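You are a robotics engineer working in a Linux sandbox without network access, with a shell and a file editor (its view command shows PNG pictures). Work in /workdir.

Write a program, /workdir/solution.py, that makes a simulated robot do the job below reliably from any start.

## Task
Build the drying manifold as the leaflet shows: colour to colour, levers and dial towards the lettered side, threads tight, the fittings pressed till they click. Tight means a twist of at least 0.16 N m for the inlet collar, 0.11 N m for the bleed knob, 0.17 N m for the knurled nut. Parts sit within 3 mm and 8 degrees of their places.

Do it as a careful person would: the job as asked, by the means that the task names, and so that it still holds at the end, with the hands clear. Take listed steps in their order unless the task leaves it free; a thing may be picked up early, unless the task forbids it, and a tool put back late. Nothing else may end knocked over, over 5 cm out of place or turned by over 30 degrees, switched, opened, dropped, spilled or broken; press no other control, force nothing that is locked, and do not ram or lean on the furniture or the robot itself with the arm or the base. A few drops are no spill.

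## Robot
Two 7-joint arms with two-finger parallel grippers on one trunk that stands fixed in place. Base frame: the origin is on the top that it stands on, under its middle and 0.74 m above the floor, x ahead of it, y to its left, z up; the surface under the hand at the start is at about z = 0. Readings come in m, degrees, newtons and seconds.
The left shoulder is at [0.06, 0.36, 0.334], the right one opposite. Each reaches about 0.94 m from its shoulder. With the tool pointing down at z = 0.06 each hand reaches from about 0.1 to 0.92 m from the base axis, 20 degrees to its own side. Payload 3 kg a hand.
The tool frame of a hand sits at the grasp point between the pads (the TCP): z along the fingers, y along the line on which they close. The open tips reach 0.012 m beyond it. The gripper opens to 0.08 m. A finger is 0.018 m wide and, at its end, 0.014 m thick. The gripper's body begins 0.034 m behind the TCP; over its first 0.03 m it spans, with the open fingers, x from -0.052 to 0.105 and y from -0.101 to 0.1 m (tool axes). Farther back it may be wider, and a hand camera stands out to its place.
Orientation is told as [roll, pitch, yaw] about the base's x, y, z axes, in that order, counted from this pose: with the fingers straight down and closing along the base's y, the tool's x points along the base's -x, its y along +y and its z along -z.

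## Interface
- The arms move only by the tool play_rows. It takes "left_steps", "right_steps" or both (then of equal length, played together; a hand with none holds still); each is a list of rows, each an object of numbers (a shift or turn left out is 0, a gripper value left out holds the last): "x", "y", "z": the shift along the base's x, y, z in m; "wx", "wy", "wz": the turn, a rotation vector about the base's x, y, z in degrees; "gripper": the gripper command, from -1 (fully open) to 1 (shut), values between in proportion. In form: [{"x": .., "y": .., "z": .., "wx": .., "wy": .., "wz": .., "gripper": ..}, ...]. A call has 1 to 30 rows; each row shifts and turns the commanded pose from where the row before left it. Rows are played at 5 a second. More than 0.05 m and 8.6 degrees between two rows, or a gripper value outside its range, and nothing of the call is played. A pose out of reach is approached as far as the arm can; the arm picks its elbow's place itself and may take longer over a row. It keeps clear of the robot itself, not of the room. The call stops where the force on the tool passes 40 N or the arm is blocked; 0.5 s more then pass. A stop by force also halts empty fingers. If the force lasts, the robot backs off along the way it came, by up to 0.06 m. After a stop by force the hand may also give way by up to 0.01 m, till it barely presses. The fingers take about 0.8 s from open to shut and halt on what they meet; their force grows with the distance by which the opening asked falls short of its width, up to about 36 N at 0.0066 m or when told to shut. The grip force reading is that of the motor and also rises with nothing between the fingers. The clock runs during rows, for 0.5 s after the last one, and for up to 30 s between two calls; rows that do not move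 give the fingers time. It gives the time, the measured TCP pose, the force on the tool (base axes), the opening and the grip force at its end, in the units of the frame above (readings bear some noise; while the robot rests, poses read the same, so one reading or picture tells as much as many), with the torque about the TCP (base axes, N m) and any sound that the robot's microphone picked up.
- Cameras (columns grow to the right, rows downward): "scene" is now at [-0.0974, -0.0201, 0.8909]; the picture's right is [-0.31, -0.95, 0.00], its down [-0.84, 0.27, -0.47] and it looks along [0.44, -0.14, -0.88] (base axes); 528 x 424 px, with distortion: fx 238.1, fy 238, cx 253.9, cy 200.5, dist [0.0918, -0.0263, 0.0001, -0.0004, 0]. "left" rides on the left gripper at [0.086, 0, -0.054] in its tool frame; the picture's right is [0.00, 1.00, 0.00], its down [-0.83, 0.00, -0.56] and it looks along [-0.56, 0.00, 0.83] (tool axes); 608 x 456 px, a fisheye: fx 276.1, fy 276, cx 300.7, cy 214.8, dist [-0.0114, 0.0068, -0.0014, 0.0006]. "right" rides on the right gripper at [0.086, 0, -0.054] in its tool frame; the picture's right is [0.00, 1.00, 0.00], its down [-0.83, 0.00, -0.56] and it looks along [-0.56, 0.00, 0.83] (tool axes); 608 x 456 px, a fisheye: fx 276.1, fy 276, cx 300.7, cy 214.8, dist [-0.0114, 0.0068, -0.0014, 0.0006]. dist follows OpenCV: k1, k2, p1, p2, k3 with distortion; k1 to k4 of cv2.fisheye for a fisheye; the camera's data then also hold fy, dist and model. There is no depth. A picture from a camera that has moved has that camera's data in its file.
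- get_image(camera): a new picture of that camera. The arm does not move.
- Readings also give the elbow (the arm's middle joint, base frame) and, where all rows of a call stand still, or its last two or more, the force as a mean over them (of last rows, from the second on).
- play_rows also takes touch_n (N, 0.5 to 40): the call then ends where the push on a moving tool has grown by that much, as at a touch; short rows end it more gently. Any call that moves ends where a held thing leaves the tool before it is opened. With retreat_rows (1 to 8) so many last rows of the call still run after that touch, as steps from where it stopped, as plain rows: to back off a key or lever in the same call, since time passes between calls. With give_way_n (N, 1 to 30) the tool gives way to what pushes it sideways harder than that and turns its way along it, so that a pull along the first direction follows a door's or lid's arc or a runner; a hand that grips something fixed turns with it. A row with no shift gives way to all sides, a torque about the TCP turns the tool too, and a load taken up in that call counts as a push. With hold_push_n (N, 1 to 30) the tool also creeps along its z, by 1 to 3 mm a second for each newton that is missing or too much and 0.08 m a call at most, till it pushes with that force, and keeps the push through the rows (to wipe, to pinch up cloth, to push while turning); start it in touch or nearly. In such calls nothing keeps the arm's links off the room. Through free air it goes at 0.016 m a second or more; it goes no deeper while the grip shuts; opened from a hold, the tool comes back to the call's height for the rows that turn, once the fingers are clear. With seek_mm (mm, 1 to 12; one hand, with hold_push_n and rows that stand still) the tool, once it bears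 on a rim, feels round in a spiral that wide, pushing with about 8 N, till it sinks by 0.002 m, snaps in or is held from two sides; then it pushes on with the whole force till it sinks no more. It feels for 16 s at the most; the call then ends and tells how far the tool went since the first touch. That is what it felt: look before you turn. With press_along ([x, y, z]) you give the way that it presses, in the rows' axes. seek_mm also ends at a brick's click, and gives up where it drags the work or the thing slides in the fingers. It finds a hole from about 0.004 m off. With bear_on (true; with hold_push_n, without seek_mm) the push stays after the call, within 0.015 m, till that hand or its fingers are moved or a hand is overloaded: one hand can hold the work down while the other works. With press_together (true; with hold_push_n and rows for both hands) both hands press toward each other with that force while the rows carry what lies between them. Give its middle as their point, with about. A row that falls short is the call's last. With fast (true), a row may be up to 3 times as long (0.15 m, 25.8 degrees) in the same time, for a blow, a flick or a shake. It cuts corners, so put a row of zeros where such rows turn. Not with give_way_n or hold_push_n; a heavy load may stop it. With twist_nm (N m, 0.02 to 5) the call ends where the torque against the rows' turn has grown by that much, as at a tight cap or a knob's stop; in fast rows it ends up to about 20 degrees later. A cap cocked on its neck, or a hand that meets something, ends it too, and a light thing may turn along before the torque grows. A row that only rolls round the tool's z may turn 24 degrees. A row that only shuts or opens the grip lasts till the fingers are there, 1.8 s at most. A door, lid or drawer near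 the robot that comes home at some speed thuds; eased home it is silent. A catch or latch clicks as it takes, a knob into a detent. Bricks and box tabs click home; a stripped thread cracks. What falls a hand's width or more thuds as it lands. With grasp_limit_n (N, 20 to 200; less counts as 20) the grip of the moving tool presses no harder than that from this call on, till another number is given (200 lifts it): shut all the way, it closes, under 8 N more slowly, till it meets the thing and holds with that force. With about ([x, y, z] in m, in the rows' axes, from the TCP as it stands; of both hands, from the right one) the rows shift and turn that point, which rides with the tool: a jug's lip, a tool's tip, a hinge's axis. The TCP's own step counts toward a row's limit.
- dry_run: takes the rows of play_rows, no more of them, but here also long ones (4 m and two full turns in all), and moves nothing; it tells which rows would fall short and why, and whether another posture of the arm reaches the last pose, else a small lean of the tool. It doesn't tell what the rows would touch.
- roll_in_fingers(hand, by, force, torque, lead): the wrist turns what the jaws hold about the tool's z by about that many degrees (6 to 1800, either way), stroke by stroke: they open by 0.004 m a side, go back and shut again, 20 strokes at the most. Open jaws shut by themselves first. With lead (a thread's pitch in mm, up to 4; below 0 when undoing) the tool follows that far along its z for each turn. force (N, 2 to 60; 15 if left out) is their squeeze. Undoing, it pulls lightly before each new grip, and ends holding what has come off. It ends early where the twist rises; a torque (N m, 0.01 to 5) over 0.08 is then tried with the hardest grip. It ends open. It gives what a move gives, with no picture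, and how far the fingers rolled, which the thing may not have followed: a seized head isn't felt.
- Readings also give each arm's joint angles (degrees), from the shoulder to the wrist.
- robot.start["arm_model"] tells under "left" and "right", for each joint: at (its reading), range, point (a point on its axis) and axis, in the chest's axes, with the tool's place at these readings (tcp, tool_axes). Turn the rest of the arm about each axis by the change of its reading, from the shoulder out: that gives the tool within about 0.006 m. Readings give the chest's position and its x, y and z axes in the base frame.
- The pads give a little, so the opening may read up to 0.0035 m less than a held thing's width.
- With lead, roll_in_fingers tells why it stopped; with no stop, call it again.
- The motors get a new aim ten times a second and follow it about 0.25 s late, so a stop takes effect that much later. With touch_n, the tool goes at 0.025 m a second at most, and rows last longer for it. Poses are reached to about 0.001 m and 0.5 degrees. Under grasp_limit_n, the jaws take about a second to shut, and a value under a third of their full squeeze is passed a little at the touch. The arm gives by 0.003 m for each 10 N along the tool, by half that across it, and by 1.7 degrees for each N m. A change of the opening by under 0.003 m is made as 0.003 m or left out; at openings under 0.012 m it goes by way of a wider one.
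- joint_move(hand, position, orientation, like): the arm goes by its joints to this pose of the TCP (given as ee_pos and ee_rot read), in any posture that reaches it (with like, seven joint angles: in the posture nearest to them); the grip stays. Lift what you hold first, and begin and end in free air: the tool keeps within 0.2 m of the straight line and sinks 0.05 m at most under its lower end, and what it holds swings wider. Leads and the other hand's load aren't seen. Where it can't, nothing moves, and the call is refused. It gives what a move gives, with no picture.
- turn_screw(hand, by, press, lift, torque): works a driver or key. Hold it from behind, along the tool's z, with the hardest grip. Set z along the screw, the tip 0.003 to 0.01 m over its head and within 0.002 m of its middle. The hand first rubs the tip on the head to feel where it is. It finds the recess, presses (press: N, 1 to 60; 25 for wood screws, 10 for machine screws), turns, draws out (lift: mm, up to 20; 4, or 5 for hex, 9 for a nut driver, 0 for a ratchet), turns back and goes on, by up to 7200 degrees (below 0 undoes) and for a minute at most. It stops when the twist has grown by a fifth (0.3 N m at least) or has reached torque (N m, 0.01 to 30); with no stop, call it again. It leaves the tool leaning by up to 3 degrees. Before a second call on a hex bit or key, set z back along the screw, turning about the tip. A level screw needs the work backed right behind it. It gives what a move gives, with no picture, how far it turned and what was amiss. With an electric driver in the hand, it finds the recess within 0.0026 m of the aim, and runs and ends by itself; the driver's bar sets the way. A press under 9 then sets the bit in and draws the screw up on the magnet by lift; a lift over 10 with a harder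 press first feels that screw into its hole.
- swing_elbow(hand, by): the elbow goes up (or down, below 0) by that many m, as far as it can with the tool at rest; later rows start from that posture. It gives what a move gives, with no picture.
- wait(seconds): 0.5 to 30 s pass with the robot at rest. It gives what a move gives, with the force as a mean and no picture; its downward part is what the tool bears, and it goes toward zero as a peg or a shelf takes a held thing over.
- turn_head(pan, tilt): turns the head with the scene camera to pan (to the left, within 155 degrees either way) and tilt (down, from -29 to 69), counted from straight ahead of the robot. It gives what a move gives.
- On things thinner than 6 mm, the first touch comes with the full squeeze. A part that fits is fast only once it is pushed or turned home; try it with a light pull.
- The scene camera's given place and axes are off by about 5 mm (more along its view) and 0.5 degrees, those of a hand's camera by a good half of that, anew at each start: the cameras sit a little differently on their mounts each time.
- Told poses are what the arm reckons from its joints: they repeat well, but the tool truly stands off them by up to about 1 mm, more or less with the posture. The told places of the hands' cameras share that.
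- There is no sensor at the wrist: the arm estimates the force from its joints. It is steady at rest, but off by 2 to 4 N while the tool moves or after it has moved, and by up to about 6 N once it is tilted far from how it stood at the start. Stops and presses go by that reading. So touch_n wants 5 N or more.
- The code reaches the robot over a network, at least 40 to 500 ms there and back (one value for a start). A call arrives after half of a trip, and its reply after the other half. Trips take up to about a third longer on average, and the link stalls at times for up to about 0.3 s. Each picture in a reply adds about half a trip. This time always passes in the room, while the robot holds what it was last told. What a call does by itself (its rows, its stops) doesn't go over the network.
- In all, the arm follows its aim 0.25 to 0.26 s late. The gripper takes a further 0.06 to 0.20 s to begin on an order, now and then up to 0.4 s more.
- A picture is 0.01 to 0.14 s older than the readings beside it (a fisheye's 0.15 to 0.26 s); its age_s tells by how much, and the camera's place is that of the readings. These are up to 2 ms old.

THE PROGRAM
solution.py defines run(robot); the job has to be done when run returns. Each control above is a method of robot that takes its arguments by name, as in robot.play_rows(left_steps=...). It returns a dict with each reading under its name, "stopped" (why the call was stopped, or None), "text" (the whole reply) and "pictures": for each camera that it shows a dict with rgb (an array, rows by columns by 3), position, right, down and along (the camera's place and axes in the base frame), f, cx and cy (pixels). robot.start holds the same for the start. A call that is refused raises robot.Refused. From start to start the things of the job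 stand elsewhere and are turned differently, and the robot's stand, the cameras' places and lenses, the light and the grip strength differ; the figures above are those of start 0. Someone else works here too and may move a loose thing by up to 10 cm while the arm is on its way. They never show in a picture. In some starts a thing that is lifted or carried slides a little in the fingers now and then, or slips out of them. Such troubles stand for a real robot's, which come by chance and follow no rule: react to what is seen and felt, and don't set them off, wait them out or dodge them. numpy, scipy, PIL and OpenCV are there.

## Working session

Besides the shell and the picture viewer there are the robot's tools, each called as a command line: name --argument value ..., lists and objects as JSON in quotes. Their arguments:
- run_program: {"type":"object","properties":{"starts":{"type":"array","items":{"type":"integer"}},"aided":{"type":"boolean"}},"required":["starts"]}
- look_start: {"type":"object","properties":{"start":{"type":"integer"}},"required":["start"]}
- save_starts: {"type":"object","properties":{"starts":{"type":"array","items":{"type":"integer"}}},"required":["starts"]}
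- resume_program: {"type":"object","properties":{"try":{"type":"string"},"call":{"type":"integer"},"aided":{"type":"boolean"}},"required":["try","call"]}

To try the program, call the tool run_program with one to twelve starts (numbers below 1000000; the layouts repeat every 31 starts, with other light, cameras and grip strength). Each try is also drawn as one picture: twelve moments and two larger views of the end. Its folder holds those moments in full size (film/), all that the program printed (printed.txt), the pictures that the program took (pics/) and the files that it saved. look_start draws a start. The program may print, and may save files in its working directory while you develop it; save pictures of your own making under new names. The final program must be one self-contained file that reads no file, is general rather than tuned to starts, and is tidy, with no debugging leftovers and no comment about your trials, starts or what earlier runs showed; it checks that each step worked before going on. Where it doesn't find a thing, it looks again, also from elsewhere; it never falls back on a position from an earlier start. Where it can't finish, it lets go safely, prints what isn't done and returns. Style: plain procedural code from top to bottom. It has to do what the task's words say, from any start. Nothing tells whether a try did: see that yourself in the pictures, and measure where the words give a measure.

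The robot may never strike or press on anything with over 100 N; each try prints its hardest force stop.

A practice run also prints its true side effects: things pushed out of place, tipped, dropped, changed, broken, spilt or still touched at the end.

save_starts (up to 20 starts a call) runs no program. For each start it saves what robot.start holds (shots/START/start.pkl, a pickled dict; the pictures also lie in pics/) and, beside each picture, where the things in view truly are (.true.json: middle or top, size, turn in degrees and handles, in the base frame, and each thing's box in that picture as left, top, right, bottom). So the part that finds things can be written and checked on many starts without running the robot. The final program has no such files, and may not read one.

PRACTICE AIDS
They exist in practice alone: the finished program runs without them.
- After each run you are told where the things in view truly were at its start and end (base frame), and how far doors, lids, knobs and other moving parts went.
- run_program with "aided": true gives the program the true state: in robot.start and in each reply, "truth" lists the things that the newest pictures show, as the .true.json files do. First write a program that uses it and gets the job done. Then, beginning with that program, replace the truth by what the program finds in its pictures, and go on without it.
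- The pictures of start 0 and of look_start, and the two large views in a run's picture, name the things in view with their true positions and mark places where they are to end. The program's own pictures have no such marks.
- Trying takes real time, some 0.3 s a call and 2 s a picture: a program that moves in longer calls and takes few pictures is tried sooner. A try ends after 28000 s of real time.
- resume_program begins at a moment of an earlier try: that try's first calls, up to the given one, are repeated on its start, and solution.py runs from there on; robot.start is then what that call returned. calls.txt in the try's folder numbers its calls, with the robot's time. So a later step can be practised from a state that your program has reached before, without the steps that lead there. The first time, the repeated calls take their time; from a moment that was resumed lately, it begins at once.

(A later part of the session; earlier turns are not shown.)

```bash
cd /workdir && cat dev/parts/20_camera.py dev/parts/30_fit.py dev/parts/35_bench.py
```

```text
# ---------------------------------------------------------------- cameras

def project(view, points):
    """The pixels at which a view shows these points."""
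    seen = (points - view['pose'][:3, 3]) @ view['pose'][:3, :3]
    radius, depth, k = length(seen[..., :2]) + 1e-12, seen[..., 2], view['dist']
    if view['model'] == 'fisheye':
        angle = np.arctan2(radius, depth)
        square = angle * angle
        scale = angle * (1 + square * (k[0] + square * (k[1] + square * (k[2] + square * k[3])))) / radius
    else:
        depth = np.maximum(depth, 0.6 * radius)
        square = (radius / depth) ** 2
        scale = (1 + square * (k[0] + square * (k[1] + square * k[4]))) / depth
    return seen[..., :2] * scale[..., None] * (view['f'], view['fy']) + (view['cx'], view['cy'])


def sample(image, pixels):
    """The image's values at these pixels, 0 outside it."""
    grid = np.asarray(pixels, np.float32).reshape(-1, pixels.shape[-2], 2)
    values = cv2.remap(image, grid, None, cv2.INTER_LINEAR)
    return values.reshape(pixels.shape[:-1] + image.shape[2:])


def photograph(camera):
    view = dict(state['robot'].get_image(camera=camera)['pictures'][camera], camera=camera)
    view['told'] = shift(view['position'])
    view['told'][:3, :3] = np.stack([view['right'], view['down'], view['along']], axis=1)
    view['hand'] = placed(hand_shape(width(camera))[:3], tool(camera)) if camera in HANDS else []
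    return develop(view)


# Each paint: its hue and how far that may stray, its ranges of saturation and brightness, the weight of its
# edges, and how it stands out: by its colour, by being darker, or by any contrast.
PAINTS = {
    'red': (0, 10, (0.48, 2), (0.1, 9), 1, 'colour'),
    'yellow': (45, 9, (0.62, 2), (0.15, 9), 1, 'colour'),
    'green': (125, 40, (0.3, 2), (0.08, 9), 1, 'colour'),
    'blue': (222, 25, (0.36, 2), (0.1, 9), 1, 'colour'),
    'orange': (18, 8, (0.58, 2), (0.15, 9), 1, 'colour'),
    'wood': (37, 9, (0.24, 0.6), (0.2, 9), 1, 'colour'),
    'rack': (25, 6, (0.35, 0.66), (0.15, 9), 0.5, 'contrast'),
    'brass': (42, 12, (0.62, 2), (0.12, 9), 1.5, 'colour'),
    'coloured': (0, 999, (0.3, 2), (0.05, 9), 1, 'colour'),
    'black': (0, 999, (-1, 0.5), (-1, 0.33), 1, 'darker'),
    'slate': (0, 999, (-1, 0.35), (-1, 0.55), 1, 'contrast'),
    'steel': (0, 999, (-1, 0.27), (0.14, 9), 1, 'contrast'),
    'white': (0, 999, (-1, 0.2), (0.4, 9), 1, 'contrast'),
    'pleats': (0, 999, (-1, 0.45), (0.15, 9), 0.5, 'contrast'),
    'lever': (0, 999, (-1, 0.4), (0.15, 9), 0.7, 'contrast'),
    'face': (0, 999, (-1, 0.7), (0.14, 9), 0.7, 'contrast'),
    'mirror': (0, 999, (-1, 2), (-1, 9), 0.4, 'contrast'),
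    'gap': (0, 999, (-1, 2), (-1, 9), 1, 'contrast'),
    'hole': (0, 999, (-1, 2), (-1, 9), 2.5, 'darker')}


def painted(view, paint):
    """A map of how much each pixel looks like this paint."""
    if paint not in view['paints']:
        hue, stray, (pale, rich), (dark, bright) = PAINTS[paint][:4]
        hues, saturation, value = np.moveaxis(cv2.cvtColor(view['colours'] / 255, cv2.COLOR_RGB2HSV), -1, 0)
        inside = np.min([(stray - abs((hues - hue + 180) % 360 - 180)) / 6, (saturation - pale) / 0.12,
                         (rich - saturation) / 0.12, (value - dark) / 0.1, (bright - value) / 0.1], axis=0)
        view['paints'][paint] = np.uint8(255 * np.clip(0.5 + inside, 0, 1))
    return view['paints'][paint]


def in_sight(view, points, screens=()):
    """Which points lie in the picture, hidden neither by the camera's own hand nor by the screens."""
    pixels = project(view, points)
    rows, columns = view['rgb'].shape[:2]
    inside = ((pixels > 3) & (pixels < (columns - 4, rows - 4))).all(axis=1)
    inside &= length(pixels - (view['cx'], view['cy'])) < 1.04 * view['f']
    eye = view['pose'][:3, 3]
    distance = length(points - eye)
    return inside & (cast(view['hand'] + list(screens), eye, unit(points - eye))[1] > distance - 2.5 * MM)


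def balance(views, points, colour):
    """The gains that give the surface at these points this colour."""
    seen = np.vstack([sample(view['rgb'], project(view, points))[in_sight(view, points)] for view in views])
    return np.float32(colour / np.maximum(np.median(seen, axis=0), 10))


def develop(view):
    """Applies what is known of the camera's mount and colour cast to a view."""
    lens = cameras[view['camera']]
    view['pose'] = view['told'] @ nudge(lens['mount'])
    view['colours'] = cv2.GaussianBlur(np.float32(view['rgb']), (0, 0), 0.7) * lens['gains']
    view['tones'], view['paints'] = np.log(view['colours'] + 20), {}
    grey = view['tones'].mean(axis=2)
    view['detail'] = cv2.GaussianBlur(grey, (0, 0), 1.5) - cv2.GaussianBlur(grey, (0, 0), 6)
    return view


# ---------------------------------------------------------------- fitting shapes to pictures

def outline(shape, eye, spacing):
    """Points along the edges of a shape that show from eye, with their outward directions and their paints."""
    facing = frame(eye, middle_of(shape) - eye, (0.31, 0.53, 0.79))[:3, :3]
    points, along, owners = [], [], []
    for index, each in enumerate(shape):
        corners = each['corners']
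        seen = (corners - eye) @ facing
        flat = seen[:, :2] * (seen[0, 2] / seen[:, 2:])
        loop = cv2.convexHull(np.float32(flat / MM), returnPoints=False)[:, 0]
        onward = np.roll(loop, -1)
        sides = length(flat[onward] - flat[loop])
        run = np.cumsum(sides)
        count = max(12, int(run[-1] / spacing))
        at = (np.arange(count) + 0.5) * run[-1] / count
        side = np.searchsorted(run, at)
        along.append((corners[onward] - corners[loop])[side])
        points.append(corners[onward[side]] - along[-1] * ((run[side] - at) / sides[side])[:, None])
        owners += [index] * count
    points = np.vstack(points)
    outward = unit(cross(np.vstack(along), points - eye))
    both = np.vstack([points - 0.4 * MM * outward, points + 0.9 * MM * outward])
    inside, outside = cast(shape, eye, both - eye)[0].reshape(2, -1)
    paints = np.array([each['paint'] for each in shape] + [''])
    keep = (inside == owners) & (paints[inside] != paints[outside])
    return points[keep], outward[keep], paints[inside[keep]]


def solve(residual, give, drift):
    """The step that makes residual small, with outliers set aside; give and drift hold it near its origin."""
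    first = residual(np.zeros(len(give)))
    slopes = np.stack([(residual(step * 1e-3) - first) / 1e-3 for step in np.diag(give)], axis=1)
    step = np.zeros(len(give))
    for scale in (4, 2, 1, 0.7, 0.7, 0.7):
        weighted = slopes.T / (1 + ((first + slopes @ step) / scale) ** 2)
        step = -np.linalg.solve(weighted @ slopes + 4 * np.eye(len(give)), weighted @ first + 4 * drift / give)
    return step * give


def nudge(step):
    """The pose change for three shifts (m) and three turns (degrees)."""
    return shift(step[:3]) @ turn(step[3:6], length(step[3:6]))


def marks(shape, pose, view, screens, spacing):
    """A shape's edge points in a view: in its own frame, as pixels, their normals, their paints, and the share hidden."""
    points, outward, paints = outline(shape, apply(inverse(pose), view['pose'][:3, 3]), spacing)
    keep = in_sight(view, apply(pose, points + MM * outward), screens)
    pixels, beside = project(view, apply(pose, np.stack([points[keep], (points + 0.1 * MM * outward)[keep]])))
    return points[keep], pixels, unit(beside - pixels), paints[keep], (~keep).sum()


def edge_strength(view, paint, pixels, normals, margin):
    """How much these pixels look like the border of something of this paint, from 0 up."""
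    inner, outer = pixels - margin * normals, pixels + margin * normals
    step = sample(view['tones'], outer) - sample(view['tones'], inner)
    kind = PAINTS[paint][5]
    strength = np.maximum(step.sum(axis=-1) / 1.73, 0) if kind == 'darker' else length(step)
    strength = strength * sample(painted(view, paint), inner - normals) / 255
    if kind == 'colour':
        strength = strength * (1 - sample(painted(view, paint), outer + normals) / 300)
    return strength


def edges(shape, pose, view, screens, reach):
    """The shape's edge points with the pixels where the view shows them, their normals and their weights."""
    points, pixels, normals, paints, _ = marks(shape, pose, view, screens, size_of(shape) / 30)
    offsets = np.arange(-reach, reach + 0.1, 0.5)
    weights = np.zeros(len(points))
    for paint in set(paints):
        own = paints == paint
        across = normals[own][:, None]
        strength = edge_strength(view, paint, pixels[own][:, None] + offsets[:, None] * across, across, 1)
        best = (strength * (1 - 0.5 * (offsets / reach) ** 2)).argmax(axis=1)
        near = strength * (abs(offsets - offsets[best][:, None]) < 1.6)
        peak = np.maximum(near - 0.6 * near.max(axis=1, keepdims=True), 0)
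        pixels[own] += across[:, 0] * (peak @ offsets / (peak.sum(axis=1) + 1e-9))[:, None]
        weights[own] = np.clip(near.max(axis=1) / 0.25 - 0.15, 0, 1) * min(1, PAINTS[paint][4])
    return points, pixels, normals, weights


def misfit(view, pose, found):
    points, pixels, normals, weights = found
    return ((project(view, apply(pose, points)) - pixels) * normals).sum(axis=1) * weights


def refine(shape, pose, views, screens, give, reaches=(6, 4, 3, 2), axes=np.eye(4)):
    """The pose moved so that the shape's edges meet those in the views.

    give tells how far it may go along and round each of the axes, in m and degrees."""
    about = shift(apply(pose, middle_of(shape)) - axes[:3, 3]) @ axes
    moved, drift = lambda step: about @ nudge(step) @ inverse(about) @ pose, np.zeros(6)
    for reach in reaches:
        found = [edges(shape, moved(drift), view, screens, reach) for view in views]
        drift = drift + solve(lambda step: np.concatenate(
            [misfit(view, moved(drift + step), each) for view, each in zip(views, found)]), np.array(give), drift)
    return moved(drift)


def likeness(shape, pose, views, screens, shifts=np.zeros((1, 3)), slack=0.0):
    """How well the views show the shape at this pose, from 0 to 1, for each of the shifts."""
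    middle = apply(pose, middle_of(shape))
    agreed, asked = np.zeros(len(shifts)), 12.0
    for view in views:
        _, pixels, normals, paints, hidden = marks(shape, pose, view, screens, size_of(shape) / 14)
        agreed, asked = agreed + 0.15 * hidden, asked + 0.5 * hidden
        slide = project(view, middle + shifts) - project(view, middle)
        margin = 1.5 + slack * view['f'] / length(middle - view['pose'][:3, 3])
        for paint in set(paints):
            own = paints == paint
            spots = pixels[own] + slide[:, None]
            along = normals[own] @ [[0, 1], [-1, 0]] * margin
            clutter = length(sample(view['tones'], spots + along) - sample(view['tones'], spots - along))
            strength = edge_strength(view, paint, spots, normals[own], margin) - 0.6 * clutter
            agreed += PAINTS[paint][4] * np.clip(strength / 0.3, 0, 1).sum(axis=1)
            asked += PAINTS[paint][4] * own.sum()
    return agreed / asked


def search(shape, poses, views, screens, span, step):
    """For each pose the best of its shifts on a level grid, with its likeness; the best first."""
    line = np.arange(-span, span + step / 2, step)
    shifts = np.array([(x, y, 0) for x in line for y in line])
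    results = []
    for pose in poses:
        scores = likeness(shape, pose, views, screens, shifts, step / 2)
        results.append((scores.max(), shift(shifts[scores.argmax()]) @ pose))
    return sorted(results, key=lambda result: -result[0])


# ---------------------------------------------------------------- the block, the board and what stands round them

def level_grid(middle, half_x, half_y, cell):
    xs, ys = np.arange(-half_x, half_x, cell), np.arange(-half_y, half_y, cell)
    return middle + np.stack(np.broadcast_arrays(xs[:, None], ys[None], 0), axis=-1)


def sight_kit(view):
    """The rough poses of the block and the board in the head's picture, or None."""
    table = level_grid(np.array([0.42, 0, BLOCK_TOP]), 0.3, 0.65, 4 * MM)
    cameras['scene']['gains'] = balance([view], table[::5, ::5].reshape(-1, 3), np.array([135, 135, 128]))
    develop(view)
    orange = cv2.GaussianBlur(np.float32(sample(painted(view, 'orange'), project(view, table))), (0, 0), 14)
    middle = table.reshape(-1, 3)[orange.argmax()]
    score, block = search(BLOCK_FACE, [shift(middle) @ turn(UP, yaw) for yaw in range(0, 360, 4)],
                          [view], [], 0.06, 5 * MM)[0]
    if score < 0.35:
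        return None
    block = refine(BLOCK_FACE, block, [view], [], (0.01, 0.01, 1e-6, 1e-3, 1e-3, 4), (3, 2, 2))
    beneath = shift([block[0, 3], block[1, 3], BOARD_TOP])
    board = search(BOARD, [beneath @ turn(UP, yaw) for yaw in range(-40, 41, 2)], [view],
                   placed(BLOCK_BODY, block), 0.12, 5 * MM)[0][1]
    return block, refine(BOARD, board, [view], placed(BLOCK_BODY, block), (0.01, 0.01, 1e-6, 1e-3, 1e-3, 2), (3, 2, 2))


def calibrate(hand, views, block):
    """Finds the hand camera's colour cast and true mount from its views of the block; gives the block's pose."""
    lens = cameras[hand]
    wood = apply(block, [(x, y, BOARD_TOP - BLOCK_TOP) for x in (-0.11, -0.095, 0.095, 0.11)
                         for y in np.arange(-0.3, 0.3, 0.01)])
    lens['gains'] = balance(views, wood, np.array([170, 144, 104]))
    for view in views:
        develop(view)
    block = search(BLOCK_FACE, [block @ turn(UP, yaw) for yaw in (-3, -1.5, 0, 1.5, 3)], views, [], 0.024, 3 * MM)[0][1]
    give, drift = np.array([5 * MM] * 3 + [0.6] * 3 + [0.01, 0.01, 0.7 * MM, 0.1, 0.1, 3, 1]), np.zeros(13)

    def mounted(unknowns):
        return [dict(view, pose=view['told'] @ nudge(unknowns)) for view in views]

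    def residual(unknowns):
        return np.concatenate([misfit(view, block @ nudge(unknowns[6:]), each) + unknowns[12] * each[3]
                               for view, each in zip(mounted(unknowns), found)])

    for reach in (9, 7, 5, 3, 2.5, 2.5):
        found = [edges(BLOCK_FACE, block @ nudge(drift[6:]), view, [], reach) for view in mounted(drift)]
        drift = drift + solve(lambda step: residual(drift + step), give, drift)
    lens['mount'] = drift[:6]
    for view in views:
        develop(view)
    return block @ nudge(drift[6:])


def fixtures():
    """Everything that stands on the table, but for the parts."""
    return (placed(BOARD + LEAFLET, world['board']) + placed(BLOCK, world['block']) + world['cloths']
            + [each for hand in HANDS for each in placed(ARM_FOOT, shift(arms[hand]['points'][0] * (1, 1, 0)))])


def near(pieces, point, distance):
    return [each for each in pieces if (each['normals'] @ point + each['offsets']).max() < distance]


def heights(pieces, points):
    """The height of the topmost piece over each point; 0 where there is only the table."""
    top = np.zeros(points.shape[:-1])
    for each in pieces:
        low, high = each['corners'].min(axis=0), each['corners'].max(axis=0)
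        over = (points[..., 0] >= low[0]) & (points[..., 0] <= high[0]) & (points[..., 1] >= low[1]) & (points[..., 1] <= high[1])
        rise = each['normals'][:, 2:] + 1e-9
        level = -(each['normals'][:, :2] @ points[over][:, :2].T + each['offsets'][:, None]) / rise
        upper = np.where(rise > 0, level, 9).min(axis=0)
        top[over] = np.maximum(top[over], upper * (upper > np.where(rise < 0, level, -9).max(axis=0)))
    return top


def gathered(views, image_of, points, screens=()):
    """What each view shows at these points, NaN where it doesn't show them."""
    flat = points.reshape(-1, 3)
    layers = []
    for view in views:
        values = np.float32(sample(image_of(view), project(view, points)))
        values[~in_sight(view, flat, screens).reshape(points.shape[:-1])] = np.nan
        layers.append(values)
    return np.ma.masked_invalid(layers)


def find_cloths(pair):
    """Convex pieces round the large coloured things beside the board, from two views taken side by side."""
    grid = level_grid(pair[0]['pose'][:3, 3] * (1, 1, 0), 0.26, 0.2, 4 * MM)
    levels, unlike = np.arange(0, 0.11, 3 * MM), []
    for level in levels:
        one, two = gathered(pair, lambda view: view['detail'], grid + UP * level).filled(0)
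        alike, first, second = (cv2.GaussianBlur(product, (0, 0), 3) for product in (one * two, one * one, two * two))
        unlike.append(1 - alike / np.sqrt(first * second + 1e-10))
    grid[..., 2] = levels[cv2.medianBlur(np.uint8(np.argmin(unlike, axis=0)), 7)]
    colour = gathered(pair, lambda view: painted(view, 'coloured'), grid)
    rich = (colour.filled(0).min(axis=0) > 128) & (heights(fixtures(), grid) == 0)
    count, labels = cv2.connectedComponents(cv2.morphologyEx(np.uint8(rich), cv2.MORPH_OPEN, np.ones((9, 9))))
    grid[..., 2] *= cv2.erode(np.uint8(~colour.mask.any(axis=0)), np.ones((11, 11)))
    tops = [grid[labels == label] + UP * MM for label in range(1, count)]
    return [piece(np.vstack([top, top * (1, 1, 0)]) / MM, None) for top in tops]
```

```bash
cd /workdir && cat dev/parts/40_parts.py dev/parts/50_motion.py dev/parts/55_look.py
```

```text
# ---------------------------------------------------------------- finding the parts

def family(kind):
    return kind.split()[-1]


def postures(kind):
    """The ways in which a part can rest on a level surface, as rotations."""
    standing = {'valve': range(0, 360, 45), 'gauge': range(0, 180, 15), 'eye': range(0, 180, 10)}.get(family(kind), [0])
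    ways = [turn(UP, yaw) for yaw in standing]
    if kind not in ('eye', 'gauge', 'filter'):
        ways += [turn(UP, yaw) @ turn(AHEAD, 180) for yaw in standing]
    rolls = (68, -68) if family(kind) == 'valve' else (0,)
    return ways + [turn(UP, yaw) @ turn(SIDEWAYS, 90) @ turn(UP, roll) for yaw in range(0, 360, 15) for roll in rolls]


def resting(shape, rotation, point):
    """The pose of a shape that is turned like this and rests on a level surface at point."""
    middle = apply(rotation, middle_of(shape))
    return shift(point - np.r_[middle[:2], apply(rotation, corners_of(shape))[:, 2].min()]) @ rotation


def body(part):
    return placed(SHAPES[part['kind']], part['pose'])


def centre(part):
    return apply(part['pose'], middle_of(SHAPES[part['kind']]))


def surroundings(*but):
    return fixtures() + [each for part in world['parts'] if part['pose'] is not None
                         and not any(part is other for other in but) for each in body(part)]


def views_of(point, views, screens, count):
    """The nearest views that show the space round a point."""
    ring = point + np.array([(0, 0, 0), (0.012, 0, 0), (-0.012, 0, 0), (0, 0.012, 0), (0, -0.012, 0)])
    showing = [view for view in views if in_sight(view, ring, screens).sum() >= 3]
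    return sorted(showing, key=lambda view: length(view['pose'][:3, 3] - point))[:count]


def salience(view, paint):
    """A map of where a part of this paint may be.

    Bare metal shows as a grey patch on something else, or as edges of several directions close together."""
    patches = painted(view, paint) / np.float32(255)
    if paint != 'steel':
        return patches
    dx, dy = (cv2.Sobel(view['tones'], cv2.CV_32F, *order) / 8 for order in ((1, 0), (0, 1)))
    damping = ((dx * dx + dy * dy).sum(axis=2) + 0.05 ** 2) * 255 / (cv2.dilate(painted(view, paint), np.ones((3, 3))) + 1.0)
    xx, xy, yy = (cv2.GaussianBlur((a * b).sum(axis=2) / damping, (0, 0), 7) for a, b in ((dx, dx), (dx, dy), (dy, dy)))
    alone = cv2.GaussianBlur(patches, (0, 0), 5) - 1.5 * cv2.GaussianBlur(patches, (0, 0), 24)
    return np.maximum(2 * (xx + yy - np.hypot(xx - yy, 2 * xy)), alone)


def supports():
    return placed(BOARD, world['board']) + placed(BLOCK_BODY, world['block'])


def find_spots(views, paints, middle, half_x, half_y):
    """For each paint the points, a little above the surface, where a part of it may be."""
    grid = level_grid(middle, half_x, half_y, 3 * MM)
    solid = surroundings()
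    ground = heights(solid, grid)
    grid[..., 2] = ground + 0.008
    free = ground <= heights(supports(), grid) + MM
    weights = [in_sight(view, grid.reshape(-1, 3), solid).reshape(free.shape) / length(grid - view['pose'][:3, 3]) ** 5
               for view in views]
    spots = {}
    for paint in paints:
        fused = sum(weight * sample(salience(view, paint), project(view, grid)) for view, weight in zip(views, weights))
        fused = cv2.GaussianBlur(np.float32(free * fused / (sum(weights) + 10)), (0, 0), 2.2)
        spots[paint] = grid[(fused >= cv2.dilate(fused, np.ones((11, 11)))) & (fused > 0.28)]
    return spots


def on_rack(level):
    return BOARD_TOP + MM < level < BLOCK_TOP - 0.01


def groundings(shape, pose):
    """The pose raised or lowered onto each surface that lies under the shape's middle; a stem may stand in a rack."""
    under = level_grid(apply(pose, shape[0]['corners'].mean(axis=0)), 3 * MM, 3 * MM, 5.9 * MM)
    grounds = set(heights(supports(), under).round(3).ravel())
    if on_rack(max(grounds)) and pose[2, 2] > 0.9 and pose[2, 3] < max(grounds) - 4 * MM:
        grounds = [RACK_FLOOR]
    return [raised(pose, ground - apply(pose, corners_of(shape))[:, 2].min()) for ground in grounds]


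def settle(shape, pose, views, screens):
    """Refines a resting part's pose; it may lean only where it lies over a step."""
    pose = refine(shape, pose, views, screens, (5 * MM, 5 * MM, 1e-6, 1e-3, 1e-3, 10), (6, 4))
    inner = apply(pose, 0.9 * corners_of(shape) + 0.1 * middle_of(shape))
    if len(views) > 1 and np.ptp(heights(supports(), inner)) > MM:
        return refine(shape, pose, views, screens, (5 * MM, 5 * MM, 3 * MM, 10, 10, 10), (5, 5, 4, 3, 2))
    return refine(shape, pose, views, screens, (5 * MM, 5 * MM, 1e-6, 1e-3, 1e-3, 10), (3, 2))


def best_at(kind, spot, views, screens):
    """The likeliest pose of a part of this kind near a spot, with its likeness."""
    shape = SHAPES[kind]
    ground = heights(supports(), spot[None])[0]
    poses = [resting(shape, way, np.r_[spot[:2], ground]) for way in postures(kind)]
    if on_rack(ground):
        poses += [resting(shape, way, np.r_[spot[:2], RACK_FLOOR]) for way in postures(kind) if way[2, 2] > 0.9]
    found = search(shape, poses, views[:1], screens, 3 * MM * (4 + int(size_of(shape) / 0.014)), 3 * MM)
    poses = [pose for _, pose in found[:5]] + [pose for _, pose in found[5:] if abs(pose[2, 2]) > 0.9][:3]
    if kind == 'gauge':
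        poses += [pose @ turn(UP, 180) for pose in poses]
    found = search(shape, [each for pose in poses for each in groundings(shape, pose)], views[:3], screens, 9 * MM, 3 * MM)
    poses = [settle(shape, pose, views, screens) for score, pose in found[:3] if score > max(0.3, 0.8 * found[0][0])]
    return max([(likeness(shape, pose, views, screens)[0], pose) for pose in poses],
               key=lambda result: result[0], default=(0, None))


def paint_of(kind):
    return {'filter': 'black', 'eye': 'black', 'nut': 'steel', 'knob': 'steel', 'gauge': 'steel'}.get(kind, SHAPES[kind][0]['paint'])


def overlaps(kind, pose):
    """Whether a part at this pose would lie inside something else than the board."""
    solid = surroundings()[len(BOARD):]
    return any(near(solid, each['corners'].mean(axis=0), -MM) for each in placed(SHAPES[kind], pose))


def find_parts(views, middle, half_x, half_y):
    """Gives a pose to each part without one that the views show in this area."""
    for metal in (False, True):
        kinds = sorted({part['kind'] for part in world['parts'] if part['pose'] is None
                        and (paint_of(part['kind']) == 'steel') == metal})
        finds = []
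        for paint, spots in find_spots(views, set(map(paint_of, kinds)), middle, half_x, half_y).items():
            for spot in spots:
                screens = near(surroundings(), spot, 0.07)
                showing = views_of(spot + UP * 0.01, views, screens, 4)
                finds += [(*best_at(kind, spot, showing, screens), kind) for kind in kinds
                          if showing and paint_of(kind) == paint]
        for score, pose, kind in sorted(finds, key=lambda find: -find[0]):
            part = next((part for part in world['parts'] if part['kind'] == kind and part['pose'] is None), None)
            if part and score > LIKE_ENOUGH and not overlaps(kind, pose):
                part.update(pose=pose, score=score)


# ---------------------------------------------------------------- moving

CRUISE = 0.135
PARKED = np.array([-20.0, -25, -28, 142, -13, 61, -9])


class Setback(Exception):
    """A step didn't work."""


def require(condition, trouble):
    if not condition:
        raise Setback(trouble)


def command(name, **arguments):
    state['reading'] = getattr(state['robot'], name)(**arguments)
    return state['reading']


def width(hand):
    return state['reading'][hand + '_width']


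def row_of(step, twist):
    return {key: float(value) for key, value in zip(('x', 'y', 'z', 'wx', 'wy', 'wz'), np.r_[step, twist])}


def rows_along(start, path):
    rows = []
    for pose in path:
        step, twist = gap(start, pose)
        count = int(max(length(step) / 0.048, length(twist) / 8.4)) + 1
        rows += [row_of(step / count, twist / count) for _ in range(count)]
        start = pose
    return rows


def still(count):
    return [{'x': 0.0} for _ in range(count)]


def play(hand, rows, **options):
    for first in range(0, len(rows), 30):
        reply = command('play_rows', **{hand + '_steps': rows[first:first + 30]}, **options)
        if reply['stopped']:
            break
    return reply


def move(hand, path, opening=None, **options):
    """Goes through the poses of path and tells whether the tool arrived."""
    rows = rows_along(tool(hand), path) + still(2)
    if opening is not None:
        rows[0]['gripper'] = 1 - opening / 0.04
    play(hand, rows, **options)
    distance, angle = apart(tool(hand), path[-1])
    return distance < 4 * MM and angle < 3


def feel(hand, goal, force=6):
    """Goes to goal unless something is in the way; a first stop may be noise, so it tries once more."""
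    return move(hand, [goal], touch_n=force) or move(hand, [goal], touch_n=force)


def jaws(hand, opening):
    play(hand, [{'gripper': 1 - opening / 0.04}] + still(1))


def backed(pose, by):
    return pose @ shift(-UP * by)


def held_by(hand):
    return next((part for part in world['parts'] if part['hand'] == hand), None)


def lift_needed(shape, pose):
    """How far a shape that rides on the tool has to be raised from this pose to pass over everything."""
    lift = max(0, CRUISE - apply(pose, corners_of(shape))[:, 2].min())
    while 'board' in world and clearance(placed(shape, raised(pose, lift)), placed(LEAFLET, world['board'])) < 0.015:
        lift += 0.02
    return lift


def crossing(hand, start, goal, long_way):
    """Poses that lead from start to goal round the arm's own foot, rolling the short or the long way."""
    swing = angle_between(start[:3, 2], goal[:3, 2])
    axis = cross(start[:3, 2], goal[:3, 2]) + 1e-9 * AHEAD
    rest = inverse(turn(axis, swing) @ start) @ goal
    roll = heading(rest[:3, 0])
    roll -= 360 * np.sign(roll) * long_way
    foot = arms[hand]['points'][0][:2]
    nearest = min(0.33, length(start[:2, 3] - foot), length(goal[:2, 3] - foot))
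    count = int(max(apart(start, goal)[0] / 0.095, np.hypot(swing, roll) / 24.5)) + 1
    path = []
    for part in np.linspace(0, 1, count + 1):
        pose = turn(axis, swing * part) @ start @ turn(UP, roll * part)
        pose[:3, 3] = start[:3, 3] + part * (goal[:3, 3] - start[:3, 3])
        pose[:2, 3] = foot + unit(pose[:2, 3] - foot) * max(nearest, length(pose[:2, 3] - foot))
        path.append(pose)
    return path


def allowed(hand, path):
    """Whether the robot itself finds a path in reach."""
    rows = [row_of(*gap(a, b)) for a, b in zip([tool(hand)] + path, path)]
    return 'every row is in reach' in state['robot'].dry_run(**{hand + '_steps': rows[:30]})


def route(hand, goal, onward=(), ask=False):
    """A path up, over everything and down to goal from which the arm can go on through more poses; or None."""
    part = held_by(hand)
    shape = hand_shape(0.08) + (placed(SHAPES[part['kind']], part['hold']) if part else [])
    for long_way in (False, True):
        path = crossing(hand, tool(hand), goal, long_way)
        lifts = np.array([lift_needed(shape, pose) for pose in path])
        levels = lifts + [pose[2, 3] for pose in path]
        levels = np.minimum(np.maximum.accumulate(levels), np.maximum.accumulate(levels[::-1])[::-1])
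        path = [raised(pose, level - pose[2, 3]) for pose, level in zip(path, levels)] + [goal]
        if follow(hand, path + list(onward), joints(hand)) and (not ask or allowed(hand, path + list(onward))):
            return path
    return None


def travel(hand, goal, opening=None, onward=()):
    """Takes the tool over everything to goal, feeling its way down at the end."""
    path = route(hand, goal, onward, True)
    require(path, 'out of reach')
    if goal[2, 3] > CRUISE + 0.04:
        require(move(hand, path, opening), 'stopped on the way')
    else:
        require(move(hand, path[:-1], opening) and feel(hand, goal), 'stopped on the way')


def park(hand):
    """Takes a hand out to its own side, and untwists the arm if need be."""
    side = 1 if hand == 'left' else -1
    spot = tool_down([0.33, 0.68 * side, 0.33], 30 * side)
    if abs(joints(hand) - PARKED).max() < 40 and apart(tool(hand), spot)[0] < 0.01:
        return
    path = route(hand, spot)
    if not (path and move(hand, path)) or abs(joints(hand) - PARKED).max() >= 40:
        move(hand, [raised(tool(hand), max(0, 0.33 - tool(hand)[2, 3]))])
        command('joint_move', hand=hand, position=spot[:3, 3].tolist(), orientation=[0, 0, 30 * side], like=PARKED.tolist())


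# ---------------------------------------------------------------- looking

CAMERA_AT = np.array([0.086, 0, -0.054])
CAMERA_ALONG = np.array([-0.56, 0, 0.83])


def strain(hand, point):
    """How far a point lies from the distance at which the arm works best."""
    return abs(length(point[:2] - arms[hand]['points'][0][:2]) - 0.48)


def look_from(hand, eye, yaw, pitch):
    """A view from as near to eye as the arm gets, or None."""
    pose = tool_down(eye, yaw, pitch) @ shift(-CAMERA_AT)
    inward = unit(np.r_[0.42, 0.25 if hand == 'left' else -0.25, pose[2, 3]] - pose[:3, 3])
    for step in np.arange(0, 0.15, 0.02):
        path = route(hand, shift(inward * step) @ pose)
        if path:
            move(hand, path, 0.08)
            return photograph(hand)
    return None


def look_at(point, count=2, first_yaw=0):
    """Close views of a point from sides that differ."""
    screens = [each for each in surroundings() if not near([each], point, 0.012)] + placed(BLOCK_BODY, world['block'])
    ring = point + np.array([(0, 0, 0), (0.02, 0, 0), (-0.02, 0, 0), (0, 0.02, 0), (0, -0.02, 0)])
    options = []
    for hand, yaw, pitch, distance in itertools.product(HANDS, range(first_yaw, first_yaw + 360, 30), (-15, 0, 15, 30), (0.17, 0.21, 0.26)):
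        pose = tool_down(point, yaw, pitch) @ shift(-CAMERA_AT - CAMERA_ALONG * distance)
        eye = apply(pose, CAMERA_AT)
        if lift_needed(hand_shape(0.08), pose) < 0.012:
            hidden = (cast(screens, eye, unit(ring - eye))[1] < length(ring - eye) - 5 * MM).sum()
            options.append((hidden + 20 * distance + abs(pitch - 5) / 20 + 6 * strain(hand, point), hand, pose, unit(eye - point)))
    views, sides = [], []
    for _, hand, pose, side in sorted(options, key=lambda option: option[0])[:150]:
        if len(views) < count and all(angle_between(side, other) > 40 for other in sides):
            if route(hand, pose):
                park(OTHER[hand])
                path = route(hand, pose, ask=True)
                if path and move(hand, path, 0.08):
                    views.append(photograph(hand))
                    sides.append(side)
    require(views, 'it cannot be looked at')
    return views


def seat_of(part):
    return world['block'] @ part['seat']


def sight_block(views, screens):
    """Brings the poses of the block and of what is mounted on it up to date."""
    block = refine(BLOCK_FACE, world['block'], views, screens, (3 * MM, 3 * MM, 1e-6, 1e-3, 1e-3, 1.5), (8, 5, 3, 2.5))
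    require(likeness(BLOCK_FACE, block, views, screens)[0] > 0.35, 'the block is not where it was')
    for part in world['parts']:
        if part['mounted']:
            part['pose'] = block @ inverse(world['block']) @ part['pose']
    world['block'] = block


# The survey's views: ahead and aside of the board's middle, height, yaw and pitch; the first two see the cloths.
SURVEY = [(0.14, 0.37, 0.28, 90, 25), (0.08, 0.37, 0.28, 90, 25), (0.07, 0.27, 0.24, 0, 20), (-0.08, 0.27, 0.24, 0, 34),
          (-0.085, 0.08, 0.24, 0, 34), (0.085, 0.08, 0.24, 0, 15), (0.05, 0.06, 0.21, 80, 15), (0.05, 0.13, 0.21, -90, 5)]


def sweep(hand, stations):
    """One hand's views over its half of the board."""
    side = 1 if hand == 'left' else -1
    park(OTHER[hand])
    views = [look_from(hand, world['board'][:3, 3] * (1, 1, 0) + (x, side * y, z), side * yaw, pitch)
             for x, y, z, yaw, pitch in stations]
    return [view for view in views if view]


def survey():
    """Finds the block, the board, the cloths and the parts, and calibrates the hands' cameras."""
    for hand in HANDS:
        move(hand, [raised(tool(hand), max(0, 0.33 - tool(hand)[2, 3]))])
        park(hand)
    found = sight_kit(photograph('scene'))
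    require(found, 'the block is not in sight')
    world['block'], world['board'] = found
    views = {hand: sweep(hand, SURVEY) for hand in HANDS}
    for hand in HANDS:
        world['block'] = calibrate(hand, views[hand], found[0])
    both = views['left'] + views['right']
    sight_block(both, [])
    world['board'] = refine(BOARD, world['board'], both, placed(BLOCK_BODY, world['block']),
                            (0.01, 0.01, 1e-6, 1e-3, 1e-3, 2), (16, 10, 6, 3))
    world['cloths'] = [each for hand in HANDS for each in find_cloths(views[hand][:2])]
    find_parts(both, world['board'][:3, 3] + 0.02 * AHEAD, 0.3, 0.4)


def confirm(part, views):
    """Fits a part anew where it is thought to be; it loses its pose if the views don't show it there."""
    spot = centre(part)
    screens = near(surroundings(part), spot, 0.09)
    known = settle(SHAPES[part['kind']], part['pose'], views, screens)
    score, pose = max((likeness(SHAPES[part['kind']], known, views, screens)[0], known),
                      best_at(part['kind'], spot, views, screens), key=lambda result: result[0])
    part.update(pose=None, last=spot)
    if score > SURE and not overlaps(part['kind'], pose):
        part.update(pose=pose, score=score)


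def locate(part):
    """Looks closely at a part; if it isn't where it was seen last, looks for it nearby and then everywhere."""
    for search_round in range(4):
        if part['pose'] is None and search_round < 2 and part['last'] is not None:
            views = look_at(part['last'], 3, 15 * search_round)
            find_parts(views, part['last'], 0.15, 0.15)
        if part['pose'] is None:
            views = [view for hand in HANDS for view in sweep(hand, SURVEY[2:])]
            find_parts(views, world['board'][:3, 3] + 0.02 * AHEAD, 0.36, 0.45)
        if part['pose'] is not None:
            confirm(part, look_at(centre(part)))
        if part['pose'] is not None:
            return
    raise Setback('not found')
```

```bash
cd /workdir && cat dev/parts/60_plan.py
```

```text
# ---------------------------------------------------------------- choosing grips

# How each part is taken near its top and near its foot: the level (mm) that the fingers may reach, and its width there.
GRIPS = {'filter': ((27, 36), (21, 36)), 'collar': ((35, 34), (21, 56)), 'eye': ((40, 16), (34, 38)),
         'nut': ((10, 25), (5.5, 16)), 'knob': ((14, 26), (10, 7)), 'gauge': ((43, 18), (22, 14)),
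         'stopper': ((15.5, 20), (11, 11.6)), 'valve': ((30, 20), (11, 11.6)), 'tail': ((28, 12), (21, 17))}
PUSH = 0.035
PAD = np.array([(x, 0, z) for x in (-9, 9) for z in (-6, 12)]) * MM
FLATS = {'valve': [AHEAD], 'gauge': [SIDEWAYS, -SIDEWAYS], 'eye': [SIDEWAYS, -SIDEWAYS]}
SPINS = {'valve': [0], 'gauge': [0], 'eye': [0, 180], 'nut': [90, -90]}


def grip_at(kind, end, rotation):
    """A grip near the top or the foot of a part, with the tool turned like this in the part's frame."""
    limit, across = np.array(GRIPS[family(kind)][end == 'foot']) * MM
    reach = apply(rotation, PAD)[:, 2]
    lever_hidden = family(kind) == 'valve' and end == 'top' and rotation[0, 0] < 0
    return dict(end=end, width=across, risk=3 * lever_hidden,
                pose=raised(rotation, limit - (reach.max() if end == 'foot' else reach.min())))


def square_grips(part):
    """The grips from above that lie flat against a part."""
    shape, up = SHAPES[part['kind']], part['pose'][2, :3]
    level = heading(up) if part['kind'] not in ('eye', 'gauge') else 90 * round(heading(up) / 90)
    rolls = range(0, 360, 15) if abs(up[2]) > 0.7 else (level, level + 180)
    turns = [turn(UP, roll) @ turn(SIDEWAYS, lean) @ FINGERS_DOWN for roll in rolls for lean in range(-180, 180, 15)]
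    grips = [grip_at(part['kind'], end, each) for each in turns if each[:3, 2] @ up < -0.7 for end in ('top', 'foot')]
    return [grip for grip in grips if abs(clearance(placed(hand_shape(grip['width']), grip['pose']), shape)) < 0.8 * MM]


def pinches(part):
    """Grips across a lying part at any angle; it may turn in them, so they serve only to move it."""
    middle = apply(part['pose'], SHAPES[part['kind']][0]['corners'].mean(axis=0))
    grid = level_grid(middle, 0.07, 0.07, MM)
    footprint = grid[heights(body(part), grid) > 0]
    grips = []
    for yaw, offset in itertools.product(range(0, 360, 15), np.array([0, 4, -4, 9, -9, 16, -16, 24, -24]) * MM):
        axes = tool_down(middle, yaw) @ shift(AHEAD * offset)
        points = apply(inverse(axes), footprint)
        points = points[abs(points[:, 0]) < 10 * MM]
        if len(points) < 80:
            continue
        low, high = points[:, 1].min() - MM / 2, points[:, 1].max() + MM / 2
        first, second = (points[abs(points[:, 1] - end) < 1.5 * MM, 0] for end in (low, high))
        skew = max(0, first.min() - second.max(), second.min() - first.max())
        grips += [dict(end='any', width=high - low, risk=3 + (abs(offset) + skew) / (5 * MM),
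                       pose=inverse(part['pose']) @ axes @ shift(SIDEWAYS * (low + high) / 2) @ turn(SIDEWAYS, lean))
                  for lean in range(-45, 46, 15) if high - low < 0.072]
    return grips


def room_at(pose, opening, solid):
    """The room round the open hand at this pose and on its way there; below 0 where it would touch something."""
    shape = hand_shape(opening)
    if clearance(placed(shape, pose), solid) < 0.7 * MM:
        return -1
    return min(clearance(placed(shape, each), solid) for each in (raised(pose, 8 * MM), backed(pose, 0.025), backed(pose, 0.05)))


def fitted(grip, part, solid):
    """The grip clear of the ground, opened as wide and set as deep as there is room for; or None."""
    pose = part['pose'] @ grip['pose']
    if clearance(placed(hand_shape(grip['width'] + 5 * MM), raised(pose, 8 * MM)), solid) < 0:
        return None
    for slack, shallower in np.array([(14, 0), (9, 0), (9, 3), (5, 0), (5, 3)]) * MM:
        opening = min(grip['width'] + slack, 0.08)
        tips = apply(pose, corners_of(hand_shape(opening)[:2]))
        lift = max(0, (heights(supports(), tips) + 1.5 * MM - tips[:, 2]).max()) + shallower
        goal = raised(pose, lift)
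        room = room_at(goal, opening, solid) if lift < 8.6 * MM else -1
        if room > min(3 * MM, slack / 4) and clearance(placed(hand_shape(opening), goal), body(part)) > 1.5 * MM:
            cost = (22 - min(room / MM, 8) - (slack - shallower) / MM) / 3 + angle_between(goal[:3, 2], -UP) / 12
            return dict(grip, pose=inverse(part['pose']) @ goal, opening=opening, cost=cost + grip['risk'])
    return None


def takings(part, grips, solid):
    """Those of these grips with which a hand can take a part where it rests, the best first."""
    solid = near(solid, centre(part), 0.25) + TABLE
    options = []
    for hand, grip in itertools.product(HANDS, filter(None, [fitted(grip, part, solid) for grip in grips])):
        goal = part['pose'] @ grip['pose']
        failed = sum(other == hand and apart(goal, pose)[1] < 25 for other, pose in part['tried'])
        options.append((grip['cost'] + 8 * strain(hand, goal[:3, 3]) + 2 * failed + goal[0, 0] / 4, hand, grip, goal))
    for _, hand, grip, goal in sorted(options, key=lambda option: option[0]):
        if strain(hand, goal[:3, 3]) < 0.42 and route(hand, backed(goal, 0.05), [goal]):
            yield hand, grip


def any_taking(part, solid):
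    """The best hand and grip with which to move a part at all, or None."""
    lying = abs(part['pose'][2, 2]) < 0.7
    return next(takings(part, square_grips(part) + (pinches(part) if lying else []), solid), None)


def in_the_way(part):
    """The loose parts that keep the hands from this one."""
    loose = [other for other in world['parts'] if other is not part and other['pose'] is not None and not other['mounted']]
    for count in range(1, 5):
        nearest = sorted(loose, key=lambda other: length(centre(other) - centre(part)) - 2 * centre(other)[2])[:count]
        taking = any_taking(part, surroundings(part, *nearest))
        if taking:
            goal = part['pose'] @ taking[1]['pose']
            return [other for other in nearest if room_at(goal, taking[1]['opening'], body(other)) < 3 * MM]
    return []


def pushing(part):
    """The hand, its pose beside a part and the step with which it pushes the part farthest from its neighbours."""
    shape, solid = body(part), near(surroundings(part), centre(part), 0.25) + TABLE
    corners, axis = corners_of(shape), np.array([each['corners'].mean(axis=0) for each in shape])
    grid = level_grid(centre(part), 0.12, 0.12, 4 * MM)
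    above = heights(solid, grid) - corners[:, 2].min()
    walls, tall = grid[above > 4 * MM][:, :2], np.minimum(above[above > 4 * MM], 0.1)
    options = []
    for way in range(0, 360, 15):
        step = turn(UP, way)[:3, 0] * PUSH
        room = [(length((axis + step * by)[:, None, :2] - walls) - 0.4 * tall).min(initial=0.06) for by in (0.25, 0.5, 0.75, 1)]
        for slant, aside, roll, lean in itertools.product((0, 15, -15, 30, -30), (0, 8, -8, 16, -16), range(0, 360, 90), (0, 20, -20)):
            options.append((abs(slant) / 8 + abs(aside) / 4 + abs(lean) / 8 - np.mean(room) / MM, way, slant, aside, roll, lean))
    for _, way, slant, aside, roll, lean in sorted(options)[:4000]:
        step, toward = turn(UP, way)[:3, 0] * PUSH, turn(UP, way + slant)
        start = tool_down(axis[0] + toward[:3, 1] * aside * MM, way + slant + roll, lean)
        tips = apply(start, corners_of(hand_shape(0)[:2])[[0, 1, 4, 5, 8, 9, 12, 13]])
        own, fingers = (apply(inverse(toward), points) for points in (np.vstack([corners, axis]), tips))
        facing = own[(own[:, 1] > fingers[:, 1].min() - 2 * MM) & (own[:, 1] < fingers[:, 1].max() + 2 * MM)]
        if not fingers[:, 1].min() - 4 * MM < own[len(corners), 1] < fingers[:, 1].max() + 4 * MM:
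            continue
        back = toward[:3, 0] * (facing[:, 0].min() - fingers[:, 0].max() - 3.5 * MM)
        floor = heights(supports(), np.vstack([tips + back + step * by for by in (0, 0.5, 1)])).max() + 1.5 * MM
        start = shift(back + UP * (floor - tips[:, 2].min())) @ start
        if (floor < axis[0, 2] + 3 * MM and room_at(start, 0, solid + shape) > MM
                and all(clearance(placed(hand_shape(0), shift(step * by) @ start), solid) > MM for by in (0.5, 1))):
            for hand in sorted(HANDS, key=lambda hand: strain(hand, axis[0])):
                tried = any(other == hand and apart(start, pose)[0] < 8 * MM for other, pose in part['tried'])
                if not tried and route(hand, backed(start, 0.05), [start, shift(step) @ start]):
                    return hand, start, step
    raise Setback('no hand can get at it')


def squared(kind, hold):
    """A part's pose in the hand; a round part's x axis is laid along the tool's."""
    return hold if family(kind) in FLATS else frame(hold[:3, 3], hold[:3, 2], AHEAD)


def seating(hand, part, hold):
    """The best turn about its seat for a part held like this, or None."""
    solid = near(surroundings(part), seat_of(part)[:3, 3], 0.25)
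    opening = (GRIPS[family(part['kind'])][0][1] + 9) * MM
    options = []
    for spin in SPINS.get(family(part['kind']), range(-180, 180, 15)):
        goal = seat_of(part) @ turn(UP, spin) @ inverse(squared(part['kind'], hold))
        room = room_at(goal, opening, solid)
        if room > MM:
            options.append((goal[0, 0] - min(room / MM, 10), spin, goal))
    return next((spin for _, spin, goal in sorted(options, key=lambda option: option[0])
                 if route(hand, raised(goal, 0.06), [goal @ turn(UP, by) for by in (0, 30, -30)])), None)


def meeting(giver, part, hold):
    """The giving hand's pose and the other hand's grip for handing a part over, or None."""
    kind, gives = part['kind'], inverse(hold)
    solid = surroundings(part) + TABLE
    takes = [grip_at(kind, 'top', frame(0 * UP, -UP, x)) for x in FLATS.get(family(kind), [gives[:3, 1], -gives[:3, 1]])]
    takes = [grip for grip in takes if seating(OTHER[giver], part, inverse(grip['pose'])) is not None and clearance(
        placed(hand_shape(grip['width'] + 0.012), grip['pose']), placed(hand_shape(GRIPS[family(kind)][1][1] * MM), gives)) > MM]
    pair = frame(gives[:3, 3], gives[:3, 2] + UP, gives[:3, 2] - UP + 0.01 * gives[:3, 0])
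    facing = frame(0 * UP, SIDEWAYS * (1 if giver == 'right' else -1), -UP)
    for roll, yaw, ahead, grip in itertools.product((0, 20, -20, 45, -45, 90, -90, 135, -135, 180), (0, 25, -25), (0.38, 0.46), takes):
        pose = shift([ahead, 0, 0.22]) @ turn(UP, yaw) @ turn(SIDEWAYS, roll) @ facing @ inverse(pair)
        give, take = pose @ gives, pose @ grip['pose']
        hands = placed(hand_shape(0.04), give) + placed(hand_shape(0.04), take)
        if (max(give[2, 2], take[2, 2]) < 0.1 and clearance(hands, solid) > 0.02 and route(giver, give, [backed(give, 0.06)])
                and route(OTHER[giver], backed(take, 0.12), [take])):
            return give, grip
    return None


def straight(grip):
    return grip['end'] == 'top' and grip['pose'][2, 2] < -0.999


def by_foot(grip):
    return grip['end'] == 'foot' and grip['pose'][2, 2] > -0.01 and grip['pose'][2, 0] < 0.01


def plan(part):
    """The hand and grip with which a part gets to its seat, straight or by way of the other hand; or None."""
    grips = square_grips(part)
    for hand, grip in itertools.islice(takings(part, filter(straight, grips), surroundings(part)), 8):
        if seating(hand, part, inverse(grip['pose'])) is not None:
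            return hand, grip
    for hand, grip in itertools.islice(takings(part, filter(by_foot, grips), surroundings(part)), 8):
        if meeting(hand, part, inverse(grip['pose'])):
            return hand, grip
    return None


def in_its_turn(part, pose, question):
    """The answer to a question about a part at this pose, once the parts before it are mounted."""
    poses = [other['pose'] for other in world['parts']]
    for other in itertools.takewhile(lambda other: other is not part, world['parts']):
        other['pose'] = seat_of(other)
    part['pose'] = pose
    answer = question(part)
    for other, before in zip(world['parts'], poses):
        other['pose'] = before
    return answer


def easy_to_take(part):
    taking = any_taking(part, surroundings(part))
    return taking is not None and taking[1]['cost'] < 7


def free_spots(part):
    """Level places within both arms' reach, the roomiest first."""
    grid = level_grid(np.array([0.3, 0, 0]), 0.24, 0.3, 5 * MM)
    grid[..., 2] = heights(surroundings(part), grid)
    flat = cv2.morphologyEx(np.float32(grid[..., 2]), cv2.MORPH_GRADIENT, np.ones((3, 3))) < MM
    room = 5 * MM * cv2.distanceTransform(np.uint8(flat & (grid[..., 2] < BOARD_TOP + MM)), cv2.DIST_L2, 5)
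    worth = (np.minimum(room, 0.045) - 0.15 * length(grid - (0.22, 0, 0)) + 0.05) * (room > 0.02)
    spots = []
    for index in np.argsort(-worth.ravel())[:(worth > 0).sum()]:
        spot = grid.reshape(-1, 3)[index]
        if len(spots) < 12 and all(length(spot - other) > 0.04 for other in spots):
            spots.append(spot)
    return spots


def laydown(hand, part, hold, rotation):
    """A pose, turned like rotation but for its yaw, where this hand can put a part down and it is easy to take again."""
    shape = SHAPES[part['kind']]
    solid = surroundings(part) + TABLE
    opening = min(np.ptp(apply(hold, corners_of(shape))[:, 1]) + 8 * MM, 0.08)
    fallback = None
    for spot, yaw in itertools.product(free_spots(part), (0, 45, -45, 90, -90, 135, -135, 180)):
        pose = resting(shape, turn(UP, yaw) @ rotation, spot)
        goal = pose @ inverse(hold)
        if (room_at(raised(goal, MM), opening, solid) > 3 * MM and clearance(placed(shape, raised(pose, 0.012)), solid) > 0.01
                and route(hand, raised(goal, 0.04), [goal], True)):
            chosen = in_its_turn(part, pose, plan)
            if chosen and chosen[1]['cost'] < 2:
                return pose
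            fallback = pose if fallback is None else fallback
    return fallback
```

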